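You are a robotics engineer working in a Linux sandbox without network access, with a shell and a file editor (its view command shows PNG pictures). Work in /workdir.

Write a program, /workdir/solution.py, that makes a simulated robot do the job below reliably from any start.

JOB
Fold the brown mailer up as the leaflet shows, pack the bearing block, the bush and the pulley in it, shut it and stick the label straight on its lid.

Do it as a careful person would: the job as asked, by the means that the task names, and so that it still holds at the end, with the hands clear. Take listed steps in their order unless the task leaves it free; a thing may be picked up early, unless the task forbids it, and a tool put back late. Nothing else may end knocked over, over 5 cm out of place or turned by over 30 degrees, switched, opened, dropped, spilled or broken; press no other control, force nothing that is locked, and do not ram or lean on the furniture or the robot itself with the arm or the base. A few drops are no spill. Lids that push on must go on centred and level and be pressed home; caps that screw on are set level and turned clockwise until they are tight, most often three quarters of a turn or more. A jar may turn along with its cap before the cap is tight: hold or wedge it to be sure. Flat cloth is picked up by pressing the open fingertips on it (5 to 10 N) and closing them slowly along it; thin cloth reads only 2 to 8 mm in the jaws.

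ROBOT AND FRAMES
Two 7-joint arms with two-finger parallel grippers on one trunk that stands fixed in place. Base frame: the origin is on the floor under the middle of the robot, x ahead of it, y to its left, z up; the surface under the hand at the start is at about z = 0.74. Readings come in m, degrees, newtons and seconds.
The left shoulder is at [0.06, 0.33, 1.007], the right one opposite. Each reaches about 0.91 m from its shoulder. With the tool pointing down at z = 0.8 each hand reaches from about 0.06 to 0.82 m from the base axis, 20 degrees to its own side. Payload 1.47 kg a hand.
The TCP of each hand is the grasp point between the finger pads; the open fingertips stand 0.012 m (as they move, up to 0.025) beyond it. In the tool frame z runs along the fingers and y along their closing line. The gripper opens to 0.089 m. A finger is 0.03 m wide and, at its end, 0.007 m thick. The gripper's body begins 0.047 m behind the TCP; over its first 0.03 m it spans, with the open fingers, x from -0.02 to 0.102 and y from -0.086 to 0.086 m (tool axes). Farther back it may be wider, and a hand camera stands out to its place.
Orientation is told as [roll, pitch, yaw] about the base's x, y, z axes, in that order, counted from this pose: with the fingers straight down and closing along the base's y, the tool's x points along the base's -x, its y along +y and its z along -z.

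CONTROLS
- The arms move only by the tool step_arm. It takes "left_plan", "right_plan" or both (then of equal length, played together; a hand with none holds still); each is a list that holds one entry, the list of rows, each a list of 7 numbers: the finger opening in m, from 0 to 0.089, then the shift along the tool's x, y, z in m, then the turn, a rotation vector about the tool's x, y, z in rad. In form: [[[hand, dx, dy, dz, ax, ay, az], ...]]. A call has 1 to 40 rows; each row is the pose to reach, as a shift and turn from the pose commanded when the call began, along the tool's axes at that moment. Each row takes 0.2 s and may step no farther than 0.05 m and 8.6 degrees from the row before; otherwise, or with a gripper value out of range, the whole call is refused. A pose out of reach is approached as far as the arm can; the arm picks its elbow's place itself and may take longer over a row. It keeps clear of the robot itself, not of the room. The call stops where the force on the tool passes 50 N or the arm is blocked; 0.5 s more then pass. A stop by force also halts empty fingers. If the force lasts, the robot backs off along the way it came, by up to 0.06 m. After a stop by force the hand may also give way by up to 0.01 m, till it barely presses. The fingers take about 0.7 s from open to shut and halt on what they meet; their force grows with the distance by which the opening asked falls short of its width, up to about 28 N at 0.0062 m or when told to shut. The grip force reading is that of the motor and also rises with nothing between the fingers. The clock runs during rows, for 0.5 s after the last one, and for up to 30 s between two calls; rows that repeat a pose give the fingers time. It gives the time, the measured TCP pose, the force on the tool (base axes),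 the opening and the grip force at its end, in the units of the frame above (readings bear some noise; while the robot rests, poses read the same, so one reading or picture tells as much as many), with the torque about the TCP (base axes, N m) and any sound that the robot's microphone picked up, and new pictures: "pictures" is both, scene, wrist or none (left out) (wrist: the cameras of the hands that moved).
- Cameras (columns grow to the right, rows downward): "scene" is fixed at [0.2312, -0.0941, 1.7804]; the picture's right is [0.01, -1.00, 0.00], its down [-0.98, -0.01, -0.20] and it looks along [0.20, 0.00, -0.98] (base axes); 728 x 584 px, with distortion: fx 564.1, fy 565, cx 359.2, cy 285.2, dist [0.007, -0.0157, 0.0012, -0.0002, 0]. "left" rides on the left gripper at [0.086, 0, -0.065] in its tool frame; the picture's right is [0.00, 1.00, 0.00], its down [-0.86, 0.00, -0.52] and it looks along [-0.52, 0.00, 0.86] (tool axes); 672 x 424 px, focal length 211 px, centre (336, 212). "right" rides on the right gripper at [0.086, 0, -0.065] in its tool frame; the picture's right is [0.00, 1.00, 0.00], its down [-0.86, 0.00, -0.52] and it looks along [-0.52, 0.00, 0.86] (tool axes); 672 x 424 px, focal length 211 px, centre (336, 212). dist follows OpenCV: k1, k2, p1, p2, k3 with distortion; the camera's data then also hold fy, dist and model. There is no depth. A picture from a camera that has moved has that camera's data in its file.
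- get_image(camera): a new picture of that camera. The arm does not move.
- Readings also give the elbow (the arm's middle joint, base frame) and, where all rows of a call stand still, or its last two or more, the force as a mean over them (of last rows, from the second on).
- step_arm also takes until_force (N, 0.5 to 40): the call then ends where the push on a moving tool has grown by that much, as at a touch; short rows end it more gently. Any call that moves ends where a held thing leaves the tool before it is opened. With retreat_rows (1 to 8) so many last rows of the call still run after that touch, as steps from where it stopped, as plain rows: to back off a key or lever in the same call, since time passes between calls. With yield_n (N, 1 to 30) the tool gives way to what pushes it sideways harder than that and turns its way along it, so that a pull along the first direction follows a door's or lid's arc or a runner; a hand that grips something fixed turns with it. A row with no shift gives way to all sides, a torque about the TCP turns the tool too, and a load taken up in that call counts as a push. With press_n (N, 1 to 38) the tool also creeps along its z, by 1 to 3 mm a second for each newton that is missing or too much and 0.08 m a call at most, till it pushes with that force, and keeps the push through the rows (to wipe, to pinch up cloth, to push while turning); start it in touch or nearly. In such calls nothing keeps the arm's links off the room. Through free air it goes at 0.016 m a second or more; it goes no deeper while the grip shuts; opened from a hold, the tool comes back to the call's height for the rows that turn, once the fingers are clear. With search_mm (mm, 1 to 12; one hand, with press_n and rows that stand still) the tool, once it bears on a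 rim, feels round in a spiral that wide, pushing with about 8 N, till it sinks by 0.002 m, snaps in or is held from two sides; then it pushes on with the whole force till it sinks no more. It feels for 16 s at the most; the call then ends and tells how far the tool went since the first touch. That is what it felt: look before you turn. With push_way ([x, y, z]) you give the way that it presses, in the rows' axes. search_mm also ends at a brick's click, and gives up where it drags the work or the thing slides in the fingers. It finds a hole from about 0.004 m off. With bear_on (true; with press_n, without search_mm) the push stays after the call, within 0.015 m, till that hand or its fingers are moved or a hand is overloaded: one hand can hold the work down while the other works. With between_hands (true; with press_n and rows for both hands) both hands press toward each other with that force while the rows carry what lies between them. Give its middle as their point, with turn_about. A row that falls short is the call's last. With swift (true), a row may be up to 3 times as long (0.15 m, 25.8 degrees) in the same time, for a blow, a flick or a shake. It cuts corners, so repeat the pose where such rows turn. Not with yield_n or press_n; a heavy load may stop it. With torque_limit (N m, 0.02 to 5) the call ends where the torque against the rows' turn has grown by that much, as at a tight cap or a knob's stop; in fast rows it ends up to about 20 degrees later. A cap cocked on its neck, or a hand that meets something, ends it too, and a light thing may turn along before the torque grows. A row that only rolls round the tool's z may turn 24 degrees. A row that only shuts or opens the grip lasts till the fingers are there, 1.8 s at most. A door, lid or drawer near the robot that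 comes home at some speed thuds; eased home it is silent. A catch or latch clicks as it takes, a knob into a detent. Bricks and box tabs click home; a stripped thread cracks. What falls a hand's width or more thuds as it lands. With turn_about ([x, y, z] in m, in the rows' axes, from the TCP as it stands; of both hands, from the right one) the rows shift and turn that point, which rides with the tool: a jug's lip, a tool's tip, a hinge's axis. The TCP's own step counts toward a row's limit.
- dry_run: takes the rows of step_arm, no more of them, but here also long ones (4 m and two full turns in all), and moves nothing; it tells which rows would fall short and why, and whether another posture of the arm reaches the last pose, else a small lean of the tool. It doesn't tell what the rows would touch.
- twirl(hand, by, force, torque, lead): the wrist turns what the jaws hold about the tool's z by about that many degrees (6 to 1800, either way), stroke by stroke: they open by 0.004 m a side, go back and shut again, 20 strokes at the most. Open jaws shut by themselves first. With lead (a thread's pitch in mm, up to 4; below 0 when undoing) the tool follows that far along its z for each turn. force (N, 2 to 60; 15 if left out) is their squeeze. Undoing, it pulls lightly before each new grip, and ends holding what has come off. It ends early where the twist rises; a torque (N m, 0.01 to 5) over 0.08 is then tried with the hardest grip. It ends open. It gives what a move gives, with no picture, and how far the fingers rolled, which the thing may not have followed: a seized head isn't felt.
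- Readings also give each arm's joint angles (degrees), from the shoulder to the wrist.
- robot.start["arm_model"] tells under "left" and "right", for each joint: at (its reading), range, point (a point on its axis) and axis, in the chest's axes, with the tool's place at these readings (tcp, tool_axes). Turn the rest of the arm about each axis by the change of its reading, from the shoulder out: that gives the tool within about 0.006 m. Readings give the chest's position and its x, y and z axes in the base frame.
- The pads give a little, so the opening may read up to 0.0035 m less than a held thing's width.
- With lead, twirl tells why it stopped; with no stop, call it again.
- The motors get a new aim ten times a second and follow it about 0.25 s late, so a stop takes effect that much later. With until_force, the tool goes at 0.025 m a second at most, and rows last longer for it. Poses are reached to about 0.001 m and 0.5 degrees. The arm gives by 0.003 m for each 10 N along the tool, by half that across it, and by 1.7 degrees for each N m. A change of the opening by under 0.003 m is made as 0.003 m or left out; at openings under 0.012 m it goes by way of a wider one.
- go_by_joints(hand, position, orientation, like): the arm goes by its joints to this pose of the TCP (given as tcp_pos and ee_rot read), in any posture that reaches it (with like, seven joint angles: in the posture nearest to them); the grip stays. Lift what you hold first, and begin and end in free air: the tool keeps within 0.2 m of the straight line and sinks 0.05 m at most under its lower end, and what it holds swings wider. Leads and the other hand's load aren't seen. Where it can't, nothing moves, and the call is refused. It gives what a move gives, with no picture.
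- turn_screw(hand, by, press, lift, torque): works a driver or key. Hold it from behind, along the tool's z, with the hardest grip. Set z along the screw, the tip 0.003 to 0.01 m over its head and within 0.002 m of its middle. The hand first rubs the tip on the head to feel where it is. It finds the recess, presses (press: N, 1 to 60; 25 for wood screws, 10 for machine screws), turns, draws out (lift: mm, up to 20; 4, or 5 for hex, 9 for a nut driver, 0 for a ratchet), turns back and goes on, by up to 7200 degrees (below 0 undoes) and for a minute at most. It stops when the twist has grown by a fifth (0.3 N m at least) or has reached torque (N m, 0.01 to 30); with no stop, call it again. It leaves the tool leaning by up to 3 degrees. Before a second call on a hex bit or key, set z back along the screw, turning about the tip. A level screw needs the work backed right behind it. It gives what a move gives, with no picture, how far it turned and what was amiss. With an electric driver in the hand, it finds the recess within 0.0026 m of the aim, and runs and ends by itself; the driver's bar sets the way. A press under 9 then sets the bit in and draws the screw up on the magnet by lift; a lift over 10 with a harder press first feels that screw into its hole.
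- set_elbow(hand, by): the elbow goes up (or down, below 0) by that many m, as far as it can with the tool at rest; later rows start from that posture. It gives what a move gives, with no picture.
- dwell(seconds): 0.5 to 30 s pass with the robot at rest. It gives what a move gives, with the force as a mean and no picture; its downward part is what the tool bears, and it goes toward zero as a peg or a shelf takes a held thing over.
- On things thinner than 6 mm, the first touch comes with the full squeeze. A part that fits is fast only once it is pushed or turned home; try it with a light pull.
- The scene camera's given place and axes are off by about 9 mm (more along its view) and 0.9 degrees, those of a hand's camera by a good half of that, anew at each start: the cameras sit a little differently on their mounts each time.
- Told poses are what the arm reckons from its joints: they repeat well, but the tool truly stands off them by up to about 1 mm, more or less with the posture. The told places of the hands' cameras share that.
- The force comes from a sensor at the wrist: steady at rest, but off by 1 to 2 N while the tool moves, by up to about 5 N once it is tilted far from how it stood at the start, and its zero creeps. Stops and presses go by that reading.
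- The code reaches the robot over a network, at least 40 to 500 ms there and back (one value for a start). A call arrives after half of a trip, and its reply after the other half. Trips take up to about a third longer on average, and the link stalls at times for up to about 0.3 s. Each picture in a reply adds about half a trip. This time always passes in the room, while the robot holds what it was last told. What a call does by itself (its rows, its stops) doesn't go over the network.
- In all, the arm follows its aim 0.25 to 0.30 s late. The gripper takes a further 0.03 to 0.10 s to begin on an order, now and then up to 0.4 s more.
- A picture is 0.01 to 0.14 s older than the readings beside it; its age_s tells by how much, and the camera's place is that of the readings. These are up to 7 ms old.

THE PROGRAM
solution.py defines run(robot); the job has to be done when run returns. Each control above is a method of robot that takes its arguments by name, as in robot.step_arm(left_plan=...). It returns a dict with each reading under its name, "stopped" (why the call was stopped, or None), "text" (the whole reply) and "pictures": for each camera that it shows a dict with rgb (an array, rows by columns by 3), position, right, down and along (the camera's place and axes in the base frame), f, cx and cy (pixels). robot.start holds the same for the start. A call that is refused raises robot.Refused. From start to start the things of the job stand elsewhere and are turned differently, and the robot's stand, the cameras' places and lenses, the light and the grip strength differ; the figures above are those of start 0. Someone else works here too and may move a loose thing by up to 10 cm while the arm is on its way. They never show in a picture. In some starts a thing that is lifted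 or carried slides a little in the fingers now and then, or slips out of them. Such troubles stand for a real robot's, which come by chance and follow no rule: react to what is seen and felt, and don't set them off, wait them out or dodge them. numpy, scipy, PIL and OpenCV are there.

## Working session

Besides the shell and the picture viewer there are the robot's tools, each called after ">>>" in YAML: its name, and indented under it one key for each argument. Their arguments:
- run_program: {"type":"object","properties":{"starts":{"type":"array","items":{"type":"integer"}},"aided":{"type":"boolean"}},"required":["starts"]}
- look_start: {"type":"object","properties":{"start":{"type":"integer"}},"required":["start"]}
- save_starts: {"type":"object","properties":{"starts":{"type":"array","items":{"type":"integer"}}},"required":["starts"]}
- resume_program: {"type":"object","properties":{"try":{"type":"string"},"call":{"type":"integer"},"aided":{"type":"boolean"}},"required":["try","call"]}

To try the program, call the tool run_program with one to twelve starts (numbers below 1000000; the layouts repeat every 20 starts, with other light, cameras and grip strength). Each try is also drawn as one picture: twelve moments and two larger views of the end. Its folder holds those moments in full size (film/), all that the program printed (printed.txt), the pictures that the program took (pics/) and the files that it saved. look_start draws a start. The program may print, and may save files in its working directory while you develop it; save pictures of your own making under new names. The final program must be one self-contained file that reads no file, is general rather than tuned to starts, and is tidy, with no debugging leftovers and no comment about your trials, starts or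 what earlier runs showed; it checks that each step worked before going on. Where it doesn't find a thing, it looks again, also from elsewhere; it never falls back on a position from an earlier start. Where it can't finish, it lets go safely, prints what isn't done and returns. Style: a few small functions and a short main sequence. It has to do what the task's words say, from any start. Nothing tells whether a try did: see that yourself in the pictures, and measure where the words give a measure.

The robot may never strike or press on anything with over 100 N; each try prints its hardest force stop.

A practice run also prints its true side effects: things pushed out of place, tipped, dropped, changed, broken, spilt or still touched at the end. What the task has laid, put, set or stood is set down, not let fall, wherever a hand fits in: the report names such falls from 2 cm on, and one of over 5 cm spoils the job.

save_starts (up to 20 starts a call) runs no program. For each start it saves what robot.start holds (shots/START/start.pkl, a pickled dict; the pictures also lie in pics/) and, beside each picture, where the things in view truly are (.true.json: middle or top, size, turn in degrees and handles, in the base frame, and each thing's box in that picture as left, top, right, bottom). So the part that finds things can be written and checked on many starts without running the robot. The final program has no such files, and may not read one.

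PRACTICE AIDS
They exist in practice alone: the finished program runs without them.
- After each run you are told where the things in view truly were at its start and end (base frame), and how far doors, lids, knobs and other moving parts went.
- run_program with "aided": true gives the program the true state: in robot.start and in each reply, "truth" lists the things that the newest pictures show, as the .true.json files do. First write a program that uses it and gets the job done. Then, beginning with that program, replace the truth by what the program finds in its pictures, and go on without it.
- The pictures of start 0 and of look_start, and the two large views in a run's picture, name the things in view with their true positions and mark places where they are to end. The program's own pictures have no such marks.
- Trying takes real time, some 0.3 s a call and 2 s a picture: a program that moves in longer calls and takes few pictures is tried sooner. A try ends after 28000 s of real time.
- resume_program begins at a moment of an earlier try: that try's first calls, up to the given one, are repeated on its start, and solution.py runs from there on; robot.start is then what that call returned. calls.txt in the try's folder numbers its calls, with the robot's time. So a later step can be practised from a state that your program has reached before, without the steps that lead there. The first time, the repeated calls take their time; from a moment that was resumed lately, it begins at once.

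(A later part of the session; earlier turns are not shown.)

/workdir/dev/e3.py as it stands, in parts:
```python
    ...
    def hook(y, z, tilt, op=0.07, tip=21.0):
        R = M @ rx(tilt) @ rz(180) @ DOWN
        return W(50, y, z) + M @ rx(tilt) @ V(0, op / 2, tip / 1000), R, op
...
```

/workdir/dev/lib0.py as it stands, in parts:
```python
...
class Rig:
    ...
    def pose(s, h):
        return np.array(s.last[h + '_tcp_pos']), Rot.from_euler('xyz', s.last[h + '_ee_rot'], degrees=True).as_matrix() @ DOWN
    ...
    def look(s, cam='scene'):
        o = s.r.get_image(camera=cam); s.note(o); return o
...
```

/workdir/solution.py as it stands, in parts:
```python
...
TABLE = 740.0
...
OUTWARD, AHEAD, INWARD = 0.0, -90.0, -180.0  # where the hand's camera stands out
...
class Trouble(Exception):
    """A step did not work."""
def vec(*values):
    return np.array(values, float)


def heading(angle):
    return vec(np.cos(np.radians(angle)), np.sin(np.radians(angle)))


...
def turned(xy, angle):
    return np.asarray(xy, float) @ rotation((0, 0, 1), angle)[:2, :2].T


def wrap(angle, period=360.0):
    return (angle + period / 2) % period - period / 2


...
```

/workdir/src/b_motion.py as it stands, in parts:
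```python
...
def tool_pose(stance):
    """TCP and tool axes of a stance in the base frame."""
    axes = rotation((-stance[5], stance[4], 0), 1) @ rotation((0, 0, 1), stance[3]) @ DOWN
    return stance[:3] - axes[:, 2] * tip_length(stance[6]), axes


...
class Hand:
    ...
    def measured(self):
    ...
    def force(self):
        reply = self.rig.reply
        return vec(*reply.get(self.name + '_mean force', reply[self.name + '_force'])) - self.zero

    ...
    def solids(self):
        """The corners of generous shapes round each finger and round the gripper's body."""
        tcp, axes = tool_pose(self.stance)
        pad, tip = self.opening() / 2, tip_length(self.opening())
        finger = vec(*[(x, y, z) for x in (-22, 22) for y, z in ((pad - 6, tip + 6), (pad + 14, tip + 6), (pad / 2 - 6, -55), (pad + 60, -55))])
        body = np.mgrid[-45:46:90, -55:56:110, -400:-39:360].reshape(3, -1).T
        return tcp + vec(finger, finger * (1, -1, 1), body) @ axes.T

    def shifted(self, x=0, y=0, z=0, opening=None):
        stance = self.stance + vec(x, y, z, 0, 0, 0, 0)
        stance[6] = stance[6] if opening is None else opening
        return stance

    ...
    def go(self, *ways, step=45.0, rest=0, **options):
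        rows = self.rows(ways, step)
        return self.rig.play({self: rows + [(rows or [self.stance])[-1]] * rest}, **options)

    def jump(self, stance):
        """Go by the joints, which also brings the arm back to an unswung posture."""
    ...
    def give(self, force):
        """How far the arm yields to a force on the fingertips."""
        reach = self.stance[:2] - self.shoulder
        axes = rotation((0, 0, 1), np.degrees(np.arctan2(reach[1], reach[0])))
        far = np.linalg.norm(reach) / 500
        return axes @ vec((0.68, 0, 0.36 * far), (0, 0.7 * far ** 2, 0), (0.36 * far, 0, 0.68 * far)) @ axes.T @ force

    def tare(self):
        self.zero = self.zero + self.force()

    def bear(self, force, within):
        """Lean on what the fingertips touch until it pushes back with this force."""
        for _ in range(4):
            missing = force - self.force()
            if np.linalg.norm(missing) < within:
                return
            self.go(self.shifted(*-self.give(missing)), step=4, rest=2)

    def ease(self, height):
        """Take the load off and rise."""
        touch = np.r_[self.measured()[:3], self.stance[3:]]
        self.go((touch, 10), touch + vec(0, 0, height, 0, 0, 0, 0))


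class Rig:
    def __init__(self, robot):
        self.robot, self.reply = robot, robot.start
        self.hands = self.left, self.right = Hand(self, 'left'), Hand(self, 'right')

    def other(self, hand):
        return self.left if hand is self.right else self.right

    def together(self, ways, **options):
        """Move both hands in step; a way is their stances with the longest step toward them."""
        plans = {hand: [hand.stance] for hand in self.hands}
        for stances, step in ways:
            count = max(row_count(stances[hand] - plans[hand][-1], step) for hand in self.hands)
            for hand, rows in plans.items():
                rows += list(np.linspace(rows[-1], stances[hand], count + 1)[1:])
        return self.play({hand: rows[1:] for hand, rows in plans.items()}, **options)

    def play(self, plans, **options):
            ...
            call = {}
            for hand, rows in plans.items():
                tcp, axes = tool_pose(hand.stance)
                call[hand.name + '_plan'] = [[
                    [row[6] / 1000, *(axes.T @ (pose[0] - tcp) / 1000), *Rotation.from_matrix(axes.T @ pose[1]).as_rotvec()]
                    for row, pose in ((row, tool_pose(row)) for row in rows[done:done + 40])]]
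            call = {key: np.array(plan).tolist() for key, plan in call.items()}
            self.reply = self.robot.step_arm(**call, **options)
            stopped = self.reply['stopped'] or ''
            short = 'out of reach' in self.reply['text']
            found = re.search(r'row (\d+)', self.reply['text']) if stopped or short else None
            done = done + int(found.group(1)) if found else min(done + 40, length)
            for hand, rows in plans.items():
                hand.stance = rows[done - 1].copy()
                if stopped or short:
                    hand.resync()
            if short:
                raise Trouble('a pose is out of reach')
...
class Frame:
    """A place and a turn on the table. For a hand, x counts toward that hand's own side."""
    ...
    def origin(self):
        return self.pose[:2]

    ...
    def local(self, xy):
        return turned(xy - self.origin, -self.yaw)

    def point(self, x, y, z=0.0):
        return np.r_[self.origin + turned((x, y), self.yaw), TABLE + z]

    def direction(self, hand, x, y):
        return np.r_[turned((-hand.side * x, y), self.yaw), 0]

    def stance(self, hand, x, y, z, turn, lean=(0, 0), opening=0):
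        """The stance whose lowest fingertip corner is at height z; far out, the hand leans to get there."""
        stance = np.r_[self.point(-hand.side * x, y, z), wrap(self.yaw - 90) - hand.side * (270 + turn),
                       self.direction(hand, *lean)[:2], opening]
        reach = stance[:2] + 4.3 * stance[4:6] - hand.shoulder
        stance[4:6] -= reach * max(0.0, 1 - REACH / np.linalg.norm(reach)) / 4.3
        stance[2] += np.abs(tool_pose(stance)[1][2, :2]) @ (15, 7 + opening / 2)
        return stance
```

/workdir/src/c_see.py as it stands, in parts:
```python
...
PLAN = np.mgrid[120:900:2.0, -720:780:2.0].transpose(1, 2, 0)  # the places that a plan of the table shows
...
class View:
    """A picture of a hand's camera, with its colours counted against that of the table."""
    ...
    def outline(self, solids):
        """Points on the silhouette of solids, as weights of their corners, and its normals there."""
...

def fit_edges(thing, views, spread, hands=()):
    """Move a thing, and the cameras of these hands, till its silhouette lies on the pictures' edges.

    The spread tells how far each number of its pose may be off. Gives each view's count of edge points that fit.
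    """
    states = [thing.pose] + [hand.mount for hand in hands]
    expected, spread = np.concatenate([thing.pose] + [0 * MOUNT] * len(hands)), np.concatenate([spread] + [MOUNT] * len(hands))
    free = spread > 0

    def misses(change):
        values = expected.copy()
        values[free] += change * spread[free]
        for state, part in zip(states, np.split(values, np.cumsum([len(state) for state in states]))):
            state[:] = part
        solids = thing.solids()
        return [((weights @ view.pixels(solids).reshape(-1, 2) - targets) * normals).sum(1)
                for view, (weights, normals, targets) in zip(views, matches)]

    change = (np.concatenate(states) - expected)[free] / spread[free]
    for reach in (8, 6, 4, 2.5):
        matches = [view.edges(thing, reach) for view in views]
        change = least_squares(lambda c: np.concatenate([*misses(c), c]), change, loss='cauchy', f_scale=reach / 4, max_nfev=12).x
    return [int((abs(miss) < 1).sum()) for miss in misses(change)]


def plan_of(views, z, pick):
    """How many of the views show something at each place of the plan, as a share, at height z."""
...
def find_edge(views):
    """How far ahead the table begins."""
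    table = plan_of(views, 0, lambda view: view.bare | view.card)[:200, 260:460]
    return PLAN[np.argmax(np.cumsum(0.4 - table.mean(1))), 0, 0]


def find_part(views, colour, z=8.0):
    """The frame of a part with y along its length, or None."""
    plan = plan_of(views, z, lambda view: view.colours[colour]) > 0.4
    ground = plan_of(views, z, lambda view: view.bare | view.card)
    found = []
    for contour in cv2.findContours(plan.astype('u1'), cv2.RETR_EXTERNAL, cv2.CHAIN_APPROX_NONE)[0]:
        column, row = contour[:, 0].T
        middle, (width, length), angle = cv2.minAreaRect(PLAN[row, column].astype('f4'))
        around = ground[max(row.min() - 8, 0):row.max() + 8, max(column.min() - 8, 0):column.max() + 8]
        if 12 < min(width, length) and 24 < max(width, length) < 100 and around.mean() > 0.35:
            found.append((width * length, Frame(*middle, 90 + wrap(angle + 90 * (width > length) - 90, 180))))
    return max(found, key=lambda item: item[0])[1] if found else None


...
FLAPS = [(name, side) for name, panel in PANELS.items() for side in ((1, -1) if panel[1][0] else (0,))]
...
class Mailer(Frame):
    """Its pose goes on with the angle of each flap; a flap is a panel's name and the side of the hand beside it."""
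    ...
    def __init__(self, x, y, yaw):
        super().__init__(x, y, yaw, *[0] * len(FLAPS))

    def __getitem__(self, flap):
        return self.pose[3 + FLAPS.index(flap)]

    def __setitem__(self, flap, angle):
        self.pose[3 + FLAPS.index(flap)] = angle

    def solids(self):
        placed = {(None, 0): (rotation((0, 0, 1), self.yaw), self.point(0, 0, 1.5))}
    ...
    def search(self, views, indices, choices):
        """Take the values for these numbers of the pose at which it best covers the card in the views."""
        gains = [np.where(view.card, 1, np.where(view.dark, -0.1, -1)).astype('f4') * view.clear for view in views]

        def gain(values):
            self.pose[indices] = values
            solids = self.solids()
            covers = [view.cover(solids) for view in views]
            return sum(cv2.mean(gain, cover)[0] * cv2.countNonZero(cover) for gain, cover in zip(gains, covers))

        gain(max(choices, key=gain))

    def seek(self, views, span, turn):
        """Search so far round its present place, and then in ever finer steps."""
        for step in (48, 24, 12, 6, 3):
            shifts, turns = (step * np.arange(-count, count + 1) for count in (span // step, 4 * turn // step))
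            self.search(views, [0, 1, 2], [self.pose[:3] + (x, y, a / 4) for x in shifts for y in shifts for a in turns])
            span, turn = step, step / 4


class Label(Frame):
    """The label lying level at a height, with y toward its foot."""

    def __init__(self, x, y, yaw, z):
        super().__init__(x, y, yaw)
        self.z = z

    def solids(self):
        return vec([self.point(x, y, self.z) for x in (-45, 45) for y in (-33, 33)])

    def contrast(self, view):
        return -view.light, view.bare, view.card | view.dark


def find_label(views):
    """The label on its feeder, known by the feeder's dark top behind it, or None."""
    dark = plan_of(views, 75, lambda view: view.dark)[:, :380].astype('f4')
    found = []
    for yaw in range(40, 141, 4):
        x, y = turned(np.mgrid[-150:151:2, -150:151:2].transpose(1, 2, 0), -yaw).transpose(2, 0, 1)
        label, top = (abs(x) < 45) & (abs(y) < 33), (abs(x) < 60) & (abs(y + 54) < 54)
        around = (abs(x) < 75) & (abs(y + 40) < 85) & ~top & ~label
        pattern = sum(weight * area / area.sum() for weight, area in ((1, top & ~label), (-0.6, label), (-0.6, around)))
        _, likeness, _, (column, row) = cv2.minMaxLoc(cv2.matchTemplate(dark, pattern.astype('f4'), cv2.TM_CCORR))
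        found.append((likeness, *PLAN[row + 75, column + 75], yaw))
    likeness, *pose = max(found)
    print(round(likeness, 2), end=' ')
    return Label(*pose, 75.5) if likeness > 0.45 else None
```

```bash
cd /workdir && for r in 067 068 066 063 064 065; do echo "== $r"; sed -n '/^def run(robot)/,$p' runs/${r}_start16/solution.py; done; cat runs/067_start16/printed.txt runs/068_start16/printed.txt | cut -c1-170; cat runs/063_start16/printed.txt | cut -c1-200
```

```text
== 067
def run(robot):
    rig = Rig(robot); L, R = rig.left, rig.right
    box = peek(rig, 'left', 'x')
    unload(R, 60)
    L.go(box.stance(L, 200, -20, 200, OUTWARD))
    lab = Frame(416, -360, 90)
    R.go(lab.stance(R, 0, 0, 200, OUTWARD, (0, 0), 60))
    R.jump(lab.stance(R, 0, 0, 200, OUTWARD, (0, 0), 60))
    peek(rig, 'right', 'above')
    print(TRUTH['label'], TRUTH.get('label feeder'))
    R.go(lab.stance(R, 130, 30, 200, INWARD, (60, 0), 89), lab.stance(R, 130, 30, 100, INWARD, (80, 0), 89))
    peek(rig, 'right', 'above')
    R.go(centred(R, lab, 110, 30, 85, AHEAD, (90, 0), 40), centred(R, lab, 90, 30, 75, AHEAD, (90, 0), 40))
    peek(rig, 'right', 'side')
    R.go(centred(R, lab, 90, 110, 68, AHEAD, (90, 0), 40))
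    peek(rig, 'right', 'side')
    print(rig.reply['right_joint angles'])
== 068
def run(robot):
    rig = Rig(robot); L, R = rig.left, rig.right
    box = Frame(475, 43, 105)
    lab = Frame(416, -360, 90)
    def st(x, y, z, op, lean=90): return centred(R, lab, x, y, z, AHEAD, (lean, 0), op)
    L.go(lab.stance(L, 200, -30, 200, OUTWARD, (50, 0), 89))
    R.go(st(80, 28, 75, 30), (st(25, 28, 75, 30), 15), rest=2); R.tare()
    R.go(st(25, 28, 75, 0)); felt(R, lab, 'pinch'); show(rig, 'left', 'pinched')
    R.go(st(25, 28, 85, 0), step=3, rest=2); felt(R, lab, 'up'); show(rig, 'left', 'up10')
    R.go(st(25, 35, 110, 0), step=5, rest=2); felt(R, lab, 'up'); show(rig, 'left', 'up35')
    R.go(st(-30, 35, 150, 0), step=15, rest=4); felt(R, lab, 'up'); show(rig, 'left', 'away'); peek(rig, 'right', ''); peek(rig, 'scene', '')
    R.go(st(-30, 35, 170, 0, 55), step=15, rest=4); felt(R, lab, 'up'); show(rig, 'left', 'tilted')
== 066
def run(robot):
    rig = Rig(robot); L, R = rig.left, rig.right
    box = peek(rig, 'right', 'x')
    L.go(L.shifted(opening=30)); unload(L, 90)
    L.go(box.stance(L, 200, 20, 190, INWARD))
    box = peek(rig, 'left', 'x')
    R.go(box.stance(R, 200, 0, 150, AHEAD, (40, 0), 24))
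    hold_top(R, box)
    bend_wing(L, box)
    L.go(box.stance(L, 200, 20, 240, INWARD), box.stance(L, 200, 20, 240, OUTWARD))
    box = peek(rig, 'left', 'x')
    shut_lid(L, box)
    robot.dwell(seconds=10); peek(rig, 'left', 'later')
== 063
def run(robot):
    rig = Rig(robot); L, R = rig.left, rig.right
    print([k for k in robot.start])
    box = peek(rig, 'left', 'start')
    L.go(astride(L, box, 92, 98.5, 12), astride(L, box, 92, 98.5, 8, 12), step=6, rest=2); felt(L, box, 'hold')
    unload(R, 70)
    R.go(box.stance(R, 200, 0, 130, OUTWARD), box.stance(R, 200, 0, 130, AHEAD))
    box = peek(rig, 'right', 'start')
    lift_flap(R, box)
    roll_side(R, box)
    seat_side(R, box)

== 064
def run(robot):
    rig = Rig(robot); L, R = rig.left, rig.right
    box = peek(rig, 'left', 'start')
    for h in (L, R):
        h.go(h.shifted(opening=20)); unload(h, 90)
    R.go(box.stance(R, 150, -40, 230, AHEAD), box.stance(R, 170, -120, 250, OUTWARD, (55, 0), 89))
    L.go(box.stance(L, 0, -120, 200, OUTWARD, (0, 0), 45))
    peek(rig, 'right', '')
    L.go(box.stance(L, 200, -120, 200, AHEAD, (0, 0), 45))
    R.go(box.stance(R, 220, -60, 150, OUTWARD, (0, 0), 89))
    box = peek(rig, 'scene', 'x'); peek(rig, 'left', '')
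    for name, width, x, y in (('bearing block', 38, 50, -4), ('bush', 42, -2, 14), ('pulley', 50, -47, -12)):
        pick(L, part_pose(name), width)
        put(L, box, x, y, width, 8)
        box = peek(rig, 'left', name)
        t = TRUTH[name]; print(name, turned(1000 * vec(*t['centre'][:2]) - box.origin, -box.yaw), t['centre'][2], t['yaw'], t['tilt'])
== 065
def run(robot):
    rig = Rig(robot); L, R = rig.left, rig.right
    box = peek(rig, 'scene', 'x'); peek(rig, 'left', '')
    box = pack(rig, box)
    hold_wall(L, box)
    box = peek(rig, 'right', 'held')
    R.go(box.stance(R, 200, 20, 220, INWARD))
    bend_tuck(R, box)
    bend_wing(R, box)
x t=518 box [475.  43.] 105.1 tilt 0 | bw=91 fw=89 liw=92 llw=93 low=90 lwt=88 lid=91 riw=92 rlw=94 row=90 rwt=87 tf=88
above t=529 box [475.  43.] 105.0 tilt 0 | bw=91 fw=89 liw=92 low=90 lwt=88 lid=91 riw=92 rlw=94 row=90 rwt=87 tf=88
{'name': 'label', 'centre': [0.416, -0.36, 0.815], 'size': [0.09, 0.066, 0.0], 'yaw': -90.0, 'tilt': 0, 'foot_top_z': [0.815, 0.816], 'stamp': 528.8} {'name': 'label feed
above t=535 box [475.  43.] 105.0 tilt 0 | bw=91 fw=89 liw=92 low=90 lwt=88 lid=91 riw=92 rlw=94 row=90 rwt=87 tf=88
side t=539 box [475.  43.] 105.0 tilt 0 | bw=91 fw=89 liw=92 low=90 lwt=88 lid=91 riw=92 rlw=94 row=90 rwt=87 tf=88
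side t=540 box [475.  43.] 105.0 tilt 0 | bw=91 fw=89 liw=92 low=90 lwt=88 lid=91 riw=92 rlw=94 row=90 rwt=87 tf=88
[-31.9, 52.7, -29.7, 108.1, 43.1, 121.9, -92.7]
   pinch: tip [25.3 27.9] 75.6 err [ 0.3 -0.1  0.6] F [ 0.6 -0.2] 1.2 op 0.3
pinched [0.416, -0.36, 0.816] [0.09, 0.066, 0.0] -90.0 0 [0.815, 0.816] []
   up: tip [24.4 27.8] 85.7 err [-0.6 -0.2  0.7] F [-0.1  0.2] 0.5 op 0.3
up10 [0.416, -0.359, 0.821] [0.09, 0.066, 0.0] -90.0 8 [0.815, 0.827] []
   up: tip [25.2 34.9] 110.5 err [ 0.2 -0.1  0.5] F [0.1 0.5] 0.5 op 0.3
up35 [0.408, -0.36, 0.844] [0.09, 0.066, 0.0] -89.0 12 [0.834, 0.854] []
   up: tip [-30.   35.2] 150.0 err [-0.   0.2  0. ] F [-0.1  0.2] 0.3 op 0.3
away [0.408, -0.305, 0.883] [0.09, 0.066, 0.0] -89.0 12 [0.874, 0.893] []
   up: tip [-30.7  34.8] 170.1 err [-0.7 -0.2  0.1] F [ 0.1 -0.5] 0.0 op 0.3
tilted [0.409, -0.312, 0.89] [0.09, 0.066, 0.0] -90.0 42 [0.859, 0.921] []
['stopped', 'text', 'time', 'left_tcp_pos', 'left_ee_rot', 'left_force', 'left_mean force', 'left_torque', 'left_opening', 'left_gripper_force', 'left_joint angles', 'left_elbow', 'right_tcp_pos', 'ri
start t=278 box [475.  44.] 105.0 tilt 0 | bw=88 fw=91 lbe=78 lfe=78 liw=17 llw=-2 low=6 lwt=5 rfe=90 riw=88 row=90 rwt=91
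   hold: tip [95.6 15.5] 18.4 err [-2.2 -5.2  9.4] F [ 1.7 -0.7] 20.2 op 9.6
start t=286 box [475.  44.] 105.0 tilt 0 | bw=87 fw=91 liw=17 llw=-2 lwt=5 lid=1 rbe=90 rfe=90 riw=89 row=90 rwt=91
   bite: tip [215.4   0.2] 2.8 err [ 6.3  0.8 -1. ] F [6.9 0.4] 1.4 op 25.7
   pried: tip [184.2   1.6] 52.3 err [ 0.5  0.7 -0.5] F [2.  0.6] 0.8 op 24.8
   raised: tip [158.6   0.2] 84.9 err [0.1 0.2 0.1] F [1.7 0.5] -1.0 op 35.6
 t=304 box [475.  44.] 105.0 tilt 1 | liw=34 llw=-2 low=22 lwt=16 rbe=90 rfe=90 riw=89 row=90 rwt=91
   raised: tip [109.5   0.2] 113.4 err [-0.1  0.2  0.4] F [1.4 0.7] 0.4 op 35.6
 t=307 box [475.  44.] 105.0 tilt 0 | bw=87 liw=33 llw=-2 low=55 lwt=15 rbe=90 rfe=90 riw=89 row=90 rwt=91
   raised: tip [47.8  1.1] 112.2 err [0.1 1.1 0.8] F [0.8 0.1] 1.0 op 35.6
 t=310 box [475.  44.] 105.0 tilt 0 | liw=31 llw=-2 lwt=13 lid=1 rbe=90 rfe=90 riw=89 row=90 rwt=91
   rolled: tip [81.1  1. ] 37.8 err [-0.2  1.   0.8] F [0.2 0.1] 1.1 op 41.9
 t=316 box [475.  44.] 105.0 tilt 0 | lbe=89 lfe=89 liw=116 llw=-1 low=89 lwt=17 rbe=90 rfe=90 riw=89 row=90 rwt=91
   lean: tip [87.5 17.5] 28.2 err [-2.  -0.5  2.3] F [-1.9 -3.8] 2.7 op 25.1
 t=319 box [475.  44.] 105.0 tilt 0 | bw=88 fw=88 lbe=90 lfe=90 liw=135 llw=-1 low=90 lwt=23 rfe=90 riw=89 row=90 rwt=91
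   press: tip [85.9 15.2] 16.8 err [ -2.7 -11.8  17.8] F [ 0.9 -2.7] 28.7 op 37.3
 t=322 box [475.  43.] 105.0 tilt 0 | bw=88 fw=88 lbe=89 lfe=89 liw=85 llw=-1 low=89 lwt=82 rfe=90 riw=89 row=90 rwt=91
   ease: tip [95.1 18.6] 23.1 err [-0.1  0.6  0.1] F [ 1.9 -0.4] -0.3 op 9.2
 t=326 box [475.  43.] 105.0 tilt 0 | bw=88 fw=88 lbe=90 lfe=90 liw=117 llw=-1 low=90 lwt=63 rfe=90 riw=89 row=90 rwt=91
  >> t=328 heard: click, click
   press: tip [95.4 17.2] 17.3 err [-2.8 -9.4 17.6] F [ 0.7 -1.6] 29.3 op 9.6
 t=328 box [475.  43.] 105.0 tilt 0 | bw=89 fw=89 lbe=90 lfe=90 liw=95 llw=-1 low=90 lwt=86 rfe=90 riw=89 row=90 rwt=91
   relax: tip [94.9 16.5] 15.6 err [ -3.3 -10.1  16.9] F [-0.6 -0.7] 26.2 op 11.2
 t=331 box [475.  43.] 105.0 tilt 0 | bw=89 fw=89 lbe=90 lfe=90 liw=92 llw=-1 low=90 lwt=88 rfe=90 riw=89 row=90 rwt=91
```

```bash
cd /workdir && python3 - <<'E'
s=open('src/c_see.py').read()
s=s.replace("    print(round(likeness, 2), end=' ')\n","")
s=s.replace("def find_label(views):","def find_label(views, edge):")
s=s.replace("    dark = plan_of(views, 75, lambda view: view.dark)[:, :380].astype('f4')\n","    dark = (plan_of(views, 75, lambda view: view.dark) * (PLAN[..., 0] > edge + 20))[:, :380].astype('f4')\n")
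s=s.replace('''    likeness, *pose = max(found)
    return Label(*pose, 75.5) if likeness > 0.45 else None
''','''    likeness, *pose = max(found)
    label = Label(*pose, 75.5)
    return label if likeness > 0.5 and max(fit_edges(label, views, vec(9, 9, 5))) > 0.3 else None
''')
s=s.replace("Gives each view's count of edge points that fit.","Gives the share of each view's silhouette that fits.")
s=s.replace("    return [int((abs(miss) < 1).sum()) for miss in misses(change)]","    return [(abs(miss) < 1).sum() / max(len(view.outline(thing.solids())[0]), 25) for view, miss in zip(views, misses(change))]")
s=s.replace('''        super().__init__(x, y, yaw, *[0] * len(FLAPS))
''','''        super().__init__(x, y, yaw, *[0] * len(FLAPS))
        self.loose = set()  # the flaps that are bent but not locked
''')
s=s.replace('''        def gain(values):
            self.pose[indices] = values''','''        expected = self.pose[indices]

        def gain(values):
            self.pose[indices] = values''').replace('''* view.clear for view in views]

        expected''','''* view.clear for view in views]
        expected''')
s=s.replace('''            return sum(cv2.mean(gain, cover)[0] * cv2.countNonZero(cover) for gain, cover in zip(gains, covers))
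''','''            covered = sum(cv2.mean(image, cover)[0] * cv2.countNonZero(cover) for image, cover in zip(gains, covers))
            return covered - 2 * np.abs(values - expected).sum()
''')
s=s.replace('''            span, turn = step, step / 4

''','''            span, turn = step, step / 4

    def locate(self, views, worked=()):
        """Find it anew, with the angles of the flaps just worked on. Tells how far it has moved."""
        before = self.solids()[0]
        for scan in range(2):
            for flap in worked:
                self.search(views, [3 + FLAPS.index(flap)], [vec(angle) for angle in range(0, 125, 4)])
            if not scan:
                self.seek(views, 144, 36)
        if max(fit_edges(self, views, vec(10, 10, 4, *[6 * (flap in self.loose) for flap in FLAPS]))) < 0.25:
            raise Trouble('the mailer is not clearly seen')
        return np.linalg.norm(self.solids()[0] - before, axis=1).max()

    def bent(self, flaps, angle):
        """Note the angle at which flaps should now stand."""
        self.loose.update(flaps)
        self.pose[[3 + FLAPS.index(flap) for flap in flaps]] = angle

    def locked(self, flaps):
        self.bent(flaps, 90)
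        self.loose.difference_update(flaps)

''')
s=s.replace('''    def __setitem__(self, flap, angle):
        self.pose[3 + FLAPS.index(flap)] = angle

''','')
s=s.replace('''def fit_edges(''','''def look(*hands):
    return [View(hand, hand.rig.robot.get_image(camera=hand.name)['pictures'][hand.name]) for hand in hands]


def fit_edges(''')
open('src/c_see.py','w').write(s)

s=open('src/b_motion.py').read()
a=s.index('    def bear'); b=s.index('class Rig')
s=s[:a]+'''    def bear(self, force, within):
        """Lean on what the fingertips touch until it pushes back with this force."""
        touch = self.stance[:3]
        for _ in range(4):
            missing = force - self.force()
            if np.linalg.norm(missing) < within:
                return
            self.go(self.shifted(*-self.give(missing)), step=4, rest=2)
            if np.linalg.norm(self.measured()[:3] - touch) > 9:
                raise Trouble('the fingertips found no hold')

    def pushing(self, stance, down):
        """The stance to ask for so that the fingertips press down there with this force."""
        return stance - np.r_[self.give(vec(0, 0, down)), 0, 0, 0, 0]

    def back_off(self):
        """Take the load off and draw the fingers back along their length."""
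        touch = np.r_[self.measured()[:3], self.stance[3:]]
        back = -tool_pose(touch)[1][:, 2]
        way = np.clip((TABLE + 100 - touch[2]) / max(back[2], 0.1), 0, 110)
        self.go((touch, 10), touch + np.r_[way * back, 0, 0, 0, 0], step=30)

    def swung(self):
        """Whether the elbow has wandered far from its natural place."""
        return abs(self.rig.reply[self.name + '_joint angles'][2]) > 50


'''+s[b:]
s=s.replace('''    def together(self, ways, **options):
        """Move both hands in step; a way is their stances with the longest step toward them."""
        plans = {hand: [hand.stance] for hand in self.hands}
        for stances, step in ways:
''','''    def together(self, *ways, **options):
        """Move both hands in step; a way is their stances, or these with the longest step toward them."""
        plans = {hand: [hand.stance] for hand in self.hands}
        for way in ways + ways[-1:]:
            stances, step = way if isinstance(way, tuple) else (way, 45)
''')
s=s.replace('''        self.robot, self.reply = robot, robot.start
''','''        self.robot, self.reply, self.clicks = robot, robot.start, 0
''')
s=s.replace('''            stopped = self.reply['stopped'] or \'\'
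''','''            self.clicks += ' '.join(re.findall('heard:.*', self.reply['text'])).count('click')
            stopped = self.reply['stopped'] or \'\'
''')
s=s.replace('''        stance[2] += np.abs(tool_pose(stance)[1][2, :2]) @ (15, 7 + opening / 2)
        return stance''','''        stance[2] += np.abs(tool_pose(stance)[1][2, :2]) @ (15, 7 + opening / 2)
        return stance

    def centred(self, hand, x, y, z, *rest):
        """The stance with the point between the fingertips at height z."""
        stance = self.stance(hand, x, y, z, *rest)
        stance[2] = TABLE + z
        return stance

    def padded(self, hand, x, z, opening, lean, finger):
        """The stance with the tip of the outer (1) or inner (-1) finger's pad at x and z."""
        x, z = vec(x, z) - finger * opening / 2 * heading(-lean)
        return self.centred(hand, x, 0, z, AHEAD, (lean, 0), opening)''')
open('src/b_motion.py','w').write(s)
E
python3 - <<'E'
import numpy as np
# corner_stance z: lowest corner + (7+o/2)|sin| ; then += z + finger*o/2*sin - (7+o/2)|sin|  => centre z = z + finger*o/2*sin
print('padded: centre x = x - f*o/2*cos ; centre z = z + f*o/2*sin  (heading(-lean) = (cos,-sin)) ok')
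E
cat > /workdir/src/d_place.py <<'E'


# ---------------------------------------------------------------- trying a step till it has worked

def hover(hand, box, turn=OUTWARD, z=170):
    return box.stance(hand, 200, -20, z, turn, opening=89)


def stand_back(rig, box, turn=OUTWARD):
    """Take both hands off the mailer, the one that bears least first, to where they see it."""
    for hand in sorted(rig.hands, key=lambda hand: hand.force()[2]):
        if hand.stance[2] < TABLE + 100:
            hand.go(hand.shifted(opening=max(hand.stance[6], 16)))
            hand.back_off()
    rig.together({hand: np.r_[hover(hand, box, turn)[:6], hand.stance[6]] for hand in rig.hands},
                 {hand: hover(hand, box, turn) for hand in rig.hands})
    for hand in rig.hands:
        if hand.swung():
            hand.jump(hand.stance)
        hand.tare()


def inspect(rig, box, worked=()):
    """Stand back and find the mailer, from a second place if need be."""
    try:
        stand_back(rig, box)
        box.locate(look(*rig.hands), worked)
    except Trouble:
        stand_back(rig, box, AHEAD)
        box.locate(look(*rig.hands), worked)


def insist(rig, box, what, work, flaps, done):
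    """Do some work on these flaps and look at the outcome, until it is done."""
    for _ in range(4):
        try:
            work()
        except Trouble as trouble:
            print(f'{what}: {trouble}')
        inspect(rig, box, flaps)
        if done():
            return
    raise Trouble(f'could not {what}')


def confirm(hand, box):
    """Make sure that the mailer still lies where it was seen."""
    if box.locate(look(hand)) > 7:
        raise Trouble('the mailer has moved')


# ---------------------------------------------------------------- finding the things

HUB = (0.0, 37.0)  # middle of the smallest circle round the blank


def survey(rig):
    """Find the blank, and true the hands' cameras on it."""
    views = [View(hand, rig.reply['pictures'][hand.name]) for hand in rig.hands]
    box = Mailer(500, 0, 0)
    box.seek(views, 200, 180)
    for height in (210, 260, 190):
        x, y, _ = box.point(*HUB)
        above = Frame(np.clip(x, 400, 540), np.clip(y, -100, 150), 90)
        for turn in (AHEAD, OUTWARD):
            rig.together({hand: above.stance(hand, 150, 0, height, turn, opening=89) for hand in rig.hands})
            views += look(*rig.hands)
        box.seek(views[-4:], 200, 180)
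        if min(fit_edges(box, views, np.r_[20, 20, 5, box.pose[3:]], rig.hands)) > 0.6:
            return box, views
        views = []
    raise Trouble('could not find the mailer')


def scout(hand, what, find):
    """Look for a thing from several places over the hand's side of the table."""
    for x, y, turn in ((450, 330, AHEAD), (560, 250, AHEAD), (420, 430, INWARD), (480, 330, OUTWARD), (450, 220, INWARD)):
        hand.go(hand.shifted(z=TABLE + 260 - hand.stance[2]), Frame(x, 0, 90).stance(hand, y, 0, 260, turn, opening=89), rest=2)
        found = find(look(hand))
        if found:
            return found
    raise Trouble(f'could not find the {what}')


# ---------------------------------------------------------------- bringing the blank into place

def course(box, goal, pivot):
    """Small steps that take the blank to the pivot, turn it there and take it on to the goal."""
    turn = wrap(goal.yaw - box.yaw)
    marks = [np.r_[box.point(*HUB)[:2], 0]] + [np.r_[pivot, 0], np.r_[pivot, turn]] * int(abs(turn) > 8)
    marks.append(np.r_[goal.point(*HUB)[:2], turn])
    steps = [marks[0]]
    for start, end in zip(marks, marks[1:]):
        steps += list(np.linspace(start, end, int(np.linalg.norm((end - start) * (1, 1, 3)) / 18) + 2)[1:])
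    return [Mailer(*(step[:2] - turned(HUB, box.yaw + step[2])), box.yaw + step[2]) for step in steps]


def in_corners(rig, box, flip, slant, gap=0.0, z=0.0):
    """Stances with a closed hand in each of two opposite corners between an ear and a side flap."""
    frame = Frame(*box.origin, box.yaw + flip)
    return {hand: frame.stance(hand, 152.5 + gap, hand.side * slant * (71 + gap), z, AHEAD) for hand in rig.hands}


def shove(rig, box, steps, feeder):
    """Slide the blank as far along its course as one grip of both hands allows."""
    def scope(grip):
        for count, step in enumerate(steps):
            left, right = in_corners(rig, step, *grip).values()
            lean = max(np.hypot(*left[4:6]), np.hypot(*right[4:6]))
            if left[1] - right[1] < 115 or lean > 28 or np.linalg.norm(right[:2] - feeder) < 150:
                return count, 0
        return len(steps), left[1] - right[1]

    grip = max(((flip, slant) for flip in (0, 180) for slant in (-1, 1)), key=scope)
    steps = steps[:max(scope(grip)[0], 5)]
    rig.together(in_corners(rig, box, *grip, 12, 130))
    confirm(rig.left, box)
    rig.together(in_corners(rig, box, *grip, 12, 10), (in_corners(rig, box, *grip, 12), 6), (in_corners(rig, box, *grip), 6),
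                 *[in_corners(rig, step, *grip) for step in steps + steps[-1:]],
                 *[in_corners(rig, steps[-1], *grip, 6, z) for z in (3, 130)])
    box.pose[:3] = steps[-1].pose[:3]


def make_room(rig, parts, steps, views):
    """Set aside the parts that lie in the way of the blank or of the hands round it."""
    taken = [step.solids()[..., :2].reshape(-1, 2) for step in steps]
    taken.append([steps[-1].point(270, y)[:2] for y in (-170, 140)])
    hull = cv2.convexHull(np.concatenate(taken).astype('f4'))
    bare = cv2.erode((plan_of(views, 0, lambda view: view.bare) > 0.5).astype('u1'), np.ones((55, 55)))
    spots = [spot for spot in PLAN[::5, ::5][bare[::5, ::5] > 0] if spot[0] < 640 and spot[1] > steps[-1].origin[1]
             and cv2.pointPolygonTest(hull, tuple(spot), True) < -70]
    for name, part in parts.items():
        if cv2.pointPolygonTest(hull, tuple(part.origin), True) > -55:
            free = [spot for spot in spots if all(np.linalg.norm(spot - other.origin) > 105 for other in parts.values())]
            if not free:
                raise Trouble(f'there is no room for the {name}')
            spot = Frame(*min(free, key=lambda spot: np.linalg.norm(spot - part.origin)), 90)
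            set_aside(rig.left, parts, name, spot)


def prepare(rig):
    """Find everything and bring the blank before the robot, lid toward it, with room to work."""
    box, views = survey(rig)
    edge = find_edge(views[-2:])
    label = find_label(views, edge) or scout(rig.right, 'label', lambda views: find_label(views, edge))
    parts = {name: find_part(views, name) or scout(rig.left, name, lambda views: find_part(views, name)) for name in PARTS}
    feeder_side = max(label.point(x, y)[1] for x in (-60, 60) for y in (33, -110))
    goal = Frame(max(470, edge + 125), max(feeder_side + 320, -10), 90)
    pivot = vec(min(edge + 205, goal.point(*HUB)[0]), goal.origin[1])

    def slide():
        steps = course(box, goal, pivot)
        make_room(rig, parts, steps, views)
        shove(rig, box, steps, label.point(0, -50)[:2])

    def placed():
        return np.abs(goal.local(box.origin)).max() < 20 and abs(wrap(box.yaw - goal.yaw)) < 7

    insist(rig, box, 'slide the blank into place', slide, [], placed)
    return box, parts, label, edge
E
cat > /workdir/src/e_fold.py <<'E'


# ---------------------------------------------------------------- standing the front and back walls and their ears

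FRONT, BACK, LID, TUCK = ((name, 0) for name in ('front wall', 'back wall', 'lid', 'tuck'))


def hold(hand, box, x, y, turn, lean, opening, force, brace=(0, 0)):
    """Press the card down at a place, braced against the other hand's push."""
    hand.go(*[box.stance(hand, x, y, z, turn, lean, opening) for z in (110, 14)], rest=2)
    hand.tare()
    hand.go(box.stance(hand, x, y, 2.5, turn, lean, opening), step=6)
    hand.bear(box.direction(hand, *brace) + vec(0, 0, force), 4)
    confirm(hand.rig.other(hand), box)


def lever(hand, box, stance, outward, force, angle, follow=1.0, step=49):
    """Lift a flap by the friction of the fingertips on its edge; stance(lift, out, up) follows that edge."""
    def push(lift):
        return force * (heading(lift)[0] * box.direction(hand, *outward) + vec(0, 0, heading(lift)[1]))

    hand.go(stance(0, 7, 90), stance(0, 7, 10), rest=2)
    hand.tare()
    hand.go((stance(0, 7, 0), 6), (stance(0, 0, 0), 2.5))
    hand.bear(push(0) + vec(0, 0, 1.8), 0.12 * force + 0.4)
    offset = hand.stance[:3] - stance(0, 0, 0)[:3] + hand.give(push(0))
    hand.go(*[stance(lift, 0, 0) + np.r_[offset - hand.give(push(follow * lift)), 0, 0, 0, 0]
              for lift in np.linspace(0, angle, int(angle / 10.5) + 2)[1:]], step=step)
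    hand.go(stance(angle, 4, 4), stance(angle, 18, 10))


def pry(hand, box, crease, force, angle):
    """Lift the front edge of the blank about a crease, so that the crease keeps a first bend."""
    def stance(lift, out, up):
        reach, z = (117 + crease) * heading(lift)
        return box.stance(hand, 32, crease - reach - 7 - out, z + up - 0.7, OUTWARD)

    hand.go(box.stance(hand, 120, -130, 130, OUTWARD))
    lever(hand, box, stance, (0, -1), force, angle)
    hand.go(box.stance(hand, 150, -110, 190, OUTWARD), hover(hand, box), rest=2)


def swing(length, angle):
    """Fingertip place (outward from the crease, height) that holds a wall at an angle."""
    cos, sin = heading(angle)
    if angle <= 90:
        return length * cos + 1.5 * sin + 13, max(2.0, length * sin - np.interp(angle, (45, 80), (30, 15)))
    proud = 1.5 + max(0.0, 6 * sin + 9 * cos)
    return (length - 15) * cos + proud * sin + 7, 1.5 + (length - 15) * sin - proud * cos


def sweep(hand, box, way, x, length, start, end, lean):
    """Swing the front (way -1) or back wall (way 1) up and far over, and let it come back."""
    def stance(angle, out=0.0, up=0.0):
        reach, z = swing(length, angle)
        return box.stance(hand, x, way * (54 + reach + out), z + up, OUTWARD, lean)

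    back = 0.6 * (end - 15) - 5
    hand.go(box.stance(hand, 210, way * (54 + swing(length, start)[0]), 150, OUTWARD),
            stance(start, 15, 70), stance(start, 15, 12), (stance(start, 8), 10),
            *[(stance(angle), 30) for angle in np.linspace(start, end, int((end - start) / 10) + 2)], rest=2)
    hand.go(*[stance(angle) for angle in np.linspace(end, back, int((end - back) / 12) + 2)[1:]],
            stance(back, 15), stance(back, 15, 40), box.stance(hand, 220, way * 90, 170, OUTWARD), step=35)


def fold_ear(hand, box, way):
    """Swing the ear of the front (way -1) or back wall (way 1) in, on the hand's own side."""
    def stance(angle, out=0.0, aside=0.0, up=0.0):
        cos, sin = heading(angle)
        y = 62 - 36 * sin + 8 * np.clip(2 * cos, -1, 1) + out
        return box.stance(hand, 109 + 36 * cos + aside, way * y, 9 + 3 * sin + up, OUTWARD, (30, 0))

    hand.go(stance(0, 0, 55, 100), stance(0, 28, 15, 75), stance(0, 28, 15, 10), stance(0, 28),
            *[stance(angle) for angle in np.linspace(0, 150, 8)], step=25, rest=2)
    hand.go(stance(110), stance(80), stance(80, 0, 70, 50), step=30)


def stand_walls(rig, box):
    worker, holder = rig.left, rig.right

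    def crease_back():
        hold(holder, box, -15, 90, OUTWARD, (8, 6), 16, 30, (0, 3))
        pry(worker, box, 54, 8, 72)
        box.bent([BACK], 20)

    def stand_front():
        hold(holder, box, -8, 30, OUTWARD, (8, 5), 10, 35, (0, 7))
        if box[FRONT] < 15:
            pry(worker, box, -54, 15, 68)
            box.bent([FRONT], 25)
            box.locate(look(worker), [FRONT])
        if box[FRONT] >= 15:
            sweep(worker, box, -1, 72, 63, 20, 145, (12, 0))
            box.bent([FRONT], 66)

    def stand_back_wall():
        hold(holder, box, 185, 0, OUTWARD, (8, 0), 40, 25)
        sweep(worker, box, 1, 110, 158, 16, 150, (10, 0))
        box.bent([BACK], 66)

    insist(rig, box, 'crease the back wall', crease_back, [BACK], lambda: box[BACK] >= 8)
    insist(rig, box, 'stand the front wall', stand_front, [FRONT], lambda: box[FRONT] >= 52)
    insist(rig, box, 'stand the back wall', stand_back_wall, [BACK], lambda: box[BACK] >= 52)


def fold_ears(rig, box, hand):
    ears = {-1: ('front ear', hand.side), 1: ('back ear', hand.side)}

    def work():
        hold(rig.other(hand), box, 35, 0, AHEAD, (8, 0), 20, 30)
        for way, ear in ears.items():
            fold_ear(hand, box, way)
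            box.bent([ear], 76)

    insist(rig, box, 'fold the ears in', work, ears.values(), lambda: min(box[ear] for ear in ears.values()) >= 50)


# ---------------------------------------------------------------- rolling the side walls in

def lift_flap(hand, box):
    """Bend the end of the side flap up, so that a finger fits under it."""
    def stance(lift, out, up):
        reach, z = 64.3 * heading(lift)
        return box.padded(hand, 166 + reach + out, z + up + 0.6, 24, 10, 1)

    hand.go(box.stance(hand, 240, 0, 120, AHEAD, opening=24))
    lever(hand, box, stance, (1, 0), 8, 54, 0.6, 12)
    hand.go(stance(0, 30, 60))


def roll_side(hand, box):
    """Raise the side flap from below, roll its end over the ears and take it between the fingers."""
    def outer(x, z, opening=36, lean=20):
        return box.padded(hand, x, z, opening, lean, 1)

    def rising(angle, radius=109):
        return outer(*(vec(98.3, 1.5) + radius * heading(angle)))

    def over(angle, opening, lean):
        return outer(*(vec(96.5, 71.3) + 47 * heading(angle)), opening, lean)

    def inner(x, z, lean=0):
        return box.padded(hand, x, z, 102.5 - x, lean, -1)

    hand.go(outer(240, 70), outer(236, 6), rest=1)
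    hand.go((rising(2, 125), 5), *[(rising(angle, radius), 10) for angle, radius in ((10, 121), (20, 117), (30, 113), (45, 109))],
            *[(rising(angle), 14) for angle in (55, 65, 75, 85, 95, 108)], rest=2)
    hand.go(over(150, 36, 25), over(175, 36, 30), over(175, 0, 30), outer(52, 76, 0, 0),
            inner(51, 77, -3), inner(50, 55), inner(60, 37), step=10, rest=2)


def draw_walls(hand, box):
    """Pull the front and back walls upright by their ears on the hand's own side."""
    def stance(x, z, opening, force=0):
        return hand.pushing(box.stance(hand, x, 0, z, OUTWARD, (0, 0), opening), force)

    hand.back_off()
    hand.go(box.stance(hand, 150, 0, 130, AHEAD, opening=20), box.stance(hand, 150, 0, 130, OUTWARD, opening=66),
            stance(103, 110, 66), stance(103, 72, 66), rest=1)
    hand.go(stance(103, 63, 66), stance(103, 56, 66, 8), step=5, rest=2)
    hand.go(stance(102, 53, 48, 10), stance(100, 49, 30, 13), stance(98, 46, 16, 18), step=3, rest=2)


def astride(hand, box, inner, outer, z, force=0, y=18):
    """The stance with a finger on either side of a side wall, leaning away from the lid."""
    return hand.pushing(box.stance(hand, (inner + outer) / 2, y, z, AHEAD, (0, -32), outer - inner), force)


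def seat_side(hand, box):
    """Press the top of the side wall flat, and its inner wall home until the tabs click."""
    def work(*ways):
        hand.go(*[astride(hand, box, *way) for way in ways], step=6, rest=2)

    hand.rig.clicks = 0
    work((64, 101, 30, 0, 12), (70, 101, 19), (78, 101, 18))
    for _ in range(3):
        work((78, 101, 13, 15), (68, 105, 10, 22), (66, 105, 9, 25))
        work((67, 103, 14), (72, 101, 18), (82, 101, 17), (92, 98.5, 15))
        work((92, 98.5, 9, 24))
        work((89.5, 101, 8, 24))
        if hand.rig.clicks:
            return
        work((84, 101, 18))
    raise Trouble('the tabs did not click')


def hold_wall(hand, box):
    """Hold the mailer down by its finished side wall."""
    hand.go(box.stance(hand, 150, -10, 130, AHEAD, opening=45),
            *[astride(hand, box, *way) for way in ((70, 115, 90), (78, 108, 24), (92, 98.5, 20))], rest=1)
    hand.go(astride(hand, box, 92, 98.5, 8, 12), step=6, rest=2)
    confirm(hand.rig.other(hand), box)


def close_side(rig, box, hand, first):
    holder = rig.other(hand)
    outer, ridge, inner = flaps = [(name, hand.side) for name in ('outer wall', 'ridge', 'inner wall')]

    def work():
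        if first:
            hold(holder, box, 35, 0, AHEAD, (8, 0), 20, 30)
        else:
            hold_wall(holder, box)
        if box[outer] + box[ridge] + box[inner] < 25:
            lift_flap(hand, box)
        box.bent(flaps, 50)
        roll_side(hand, box)
        if first:
            draw_walls(holder, box)
        seat_side(hand, box)
        box.bent(flaps + [FRONT, BACK, ('front ear', hand.side), ('back ear', hand.side)], 90)

    insist(rig, box, 'lock a side wall', work, flaps, lambda: rig.clicks and box[outer] > 82)
    box.locked(flaps + [('front ear', hand.side), ('back ear', hand.side)] + [FRONT, BACK] * (not first))


def fold(rig, box):
    stand_walls(rig, box)
    for hand in rig.hands:
        fold_ears(rig, box, hand)
    close_side(rig, box, rig.left, first=True)
    close_side(rig, box, rig.right, first=False)
E
cat > /workdir/src/f_pack.py <<'E'


# ---------------------------------------------------------------- handling the parts

PARTS = {  # colour, width in the jaws, where along it they grip, their place in the mailer and their lean there
    'bearing block': ('blue', 38, -9, (50, -6), (-9, -5)),
    'bush': ('brass', 31, 0, (0, 23), (0, -18)),
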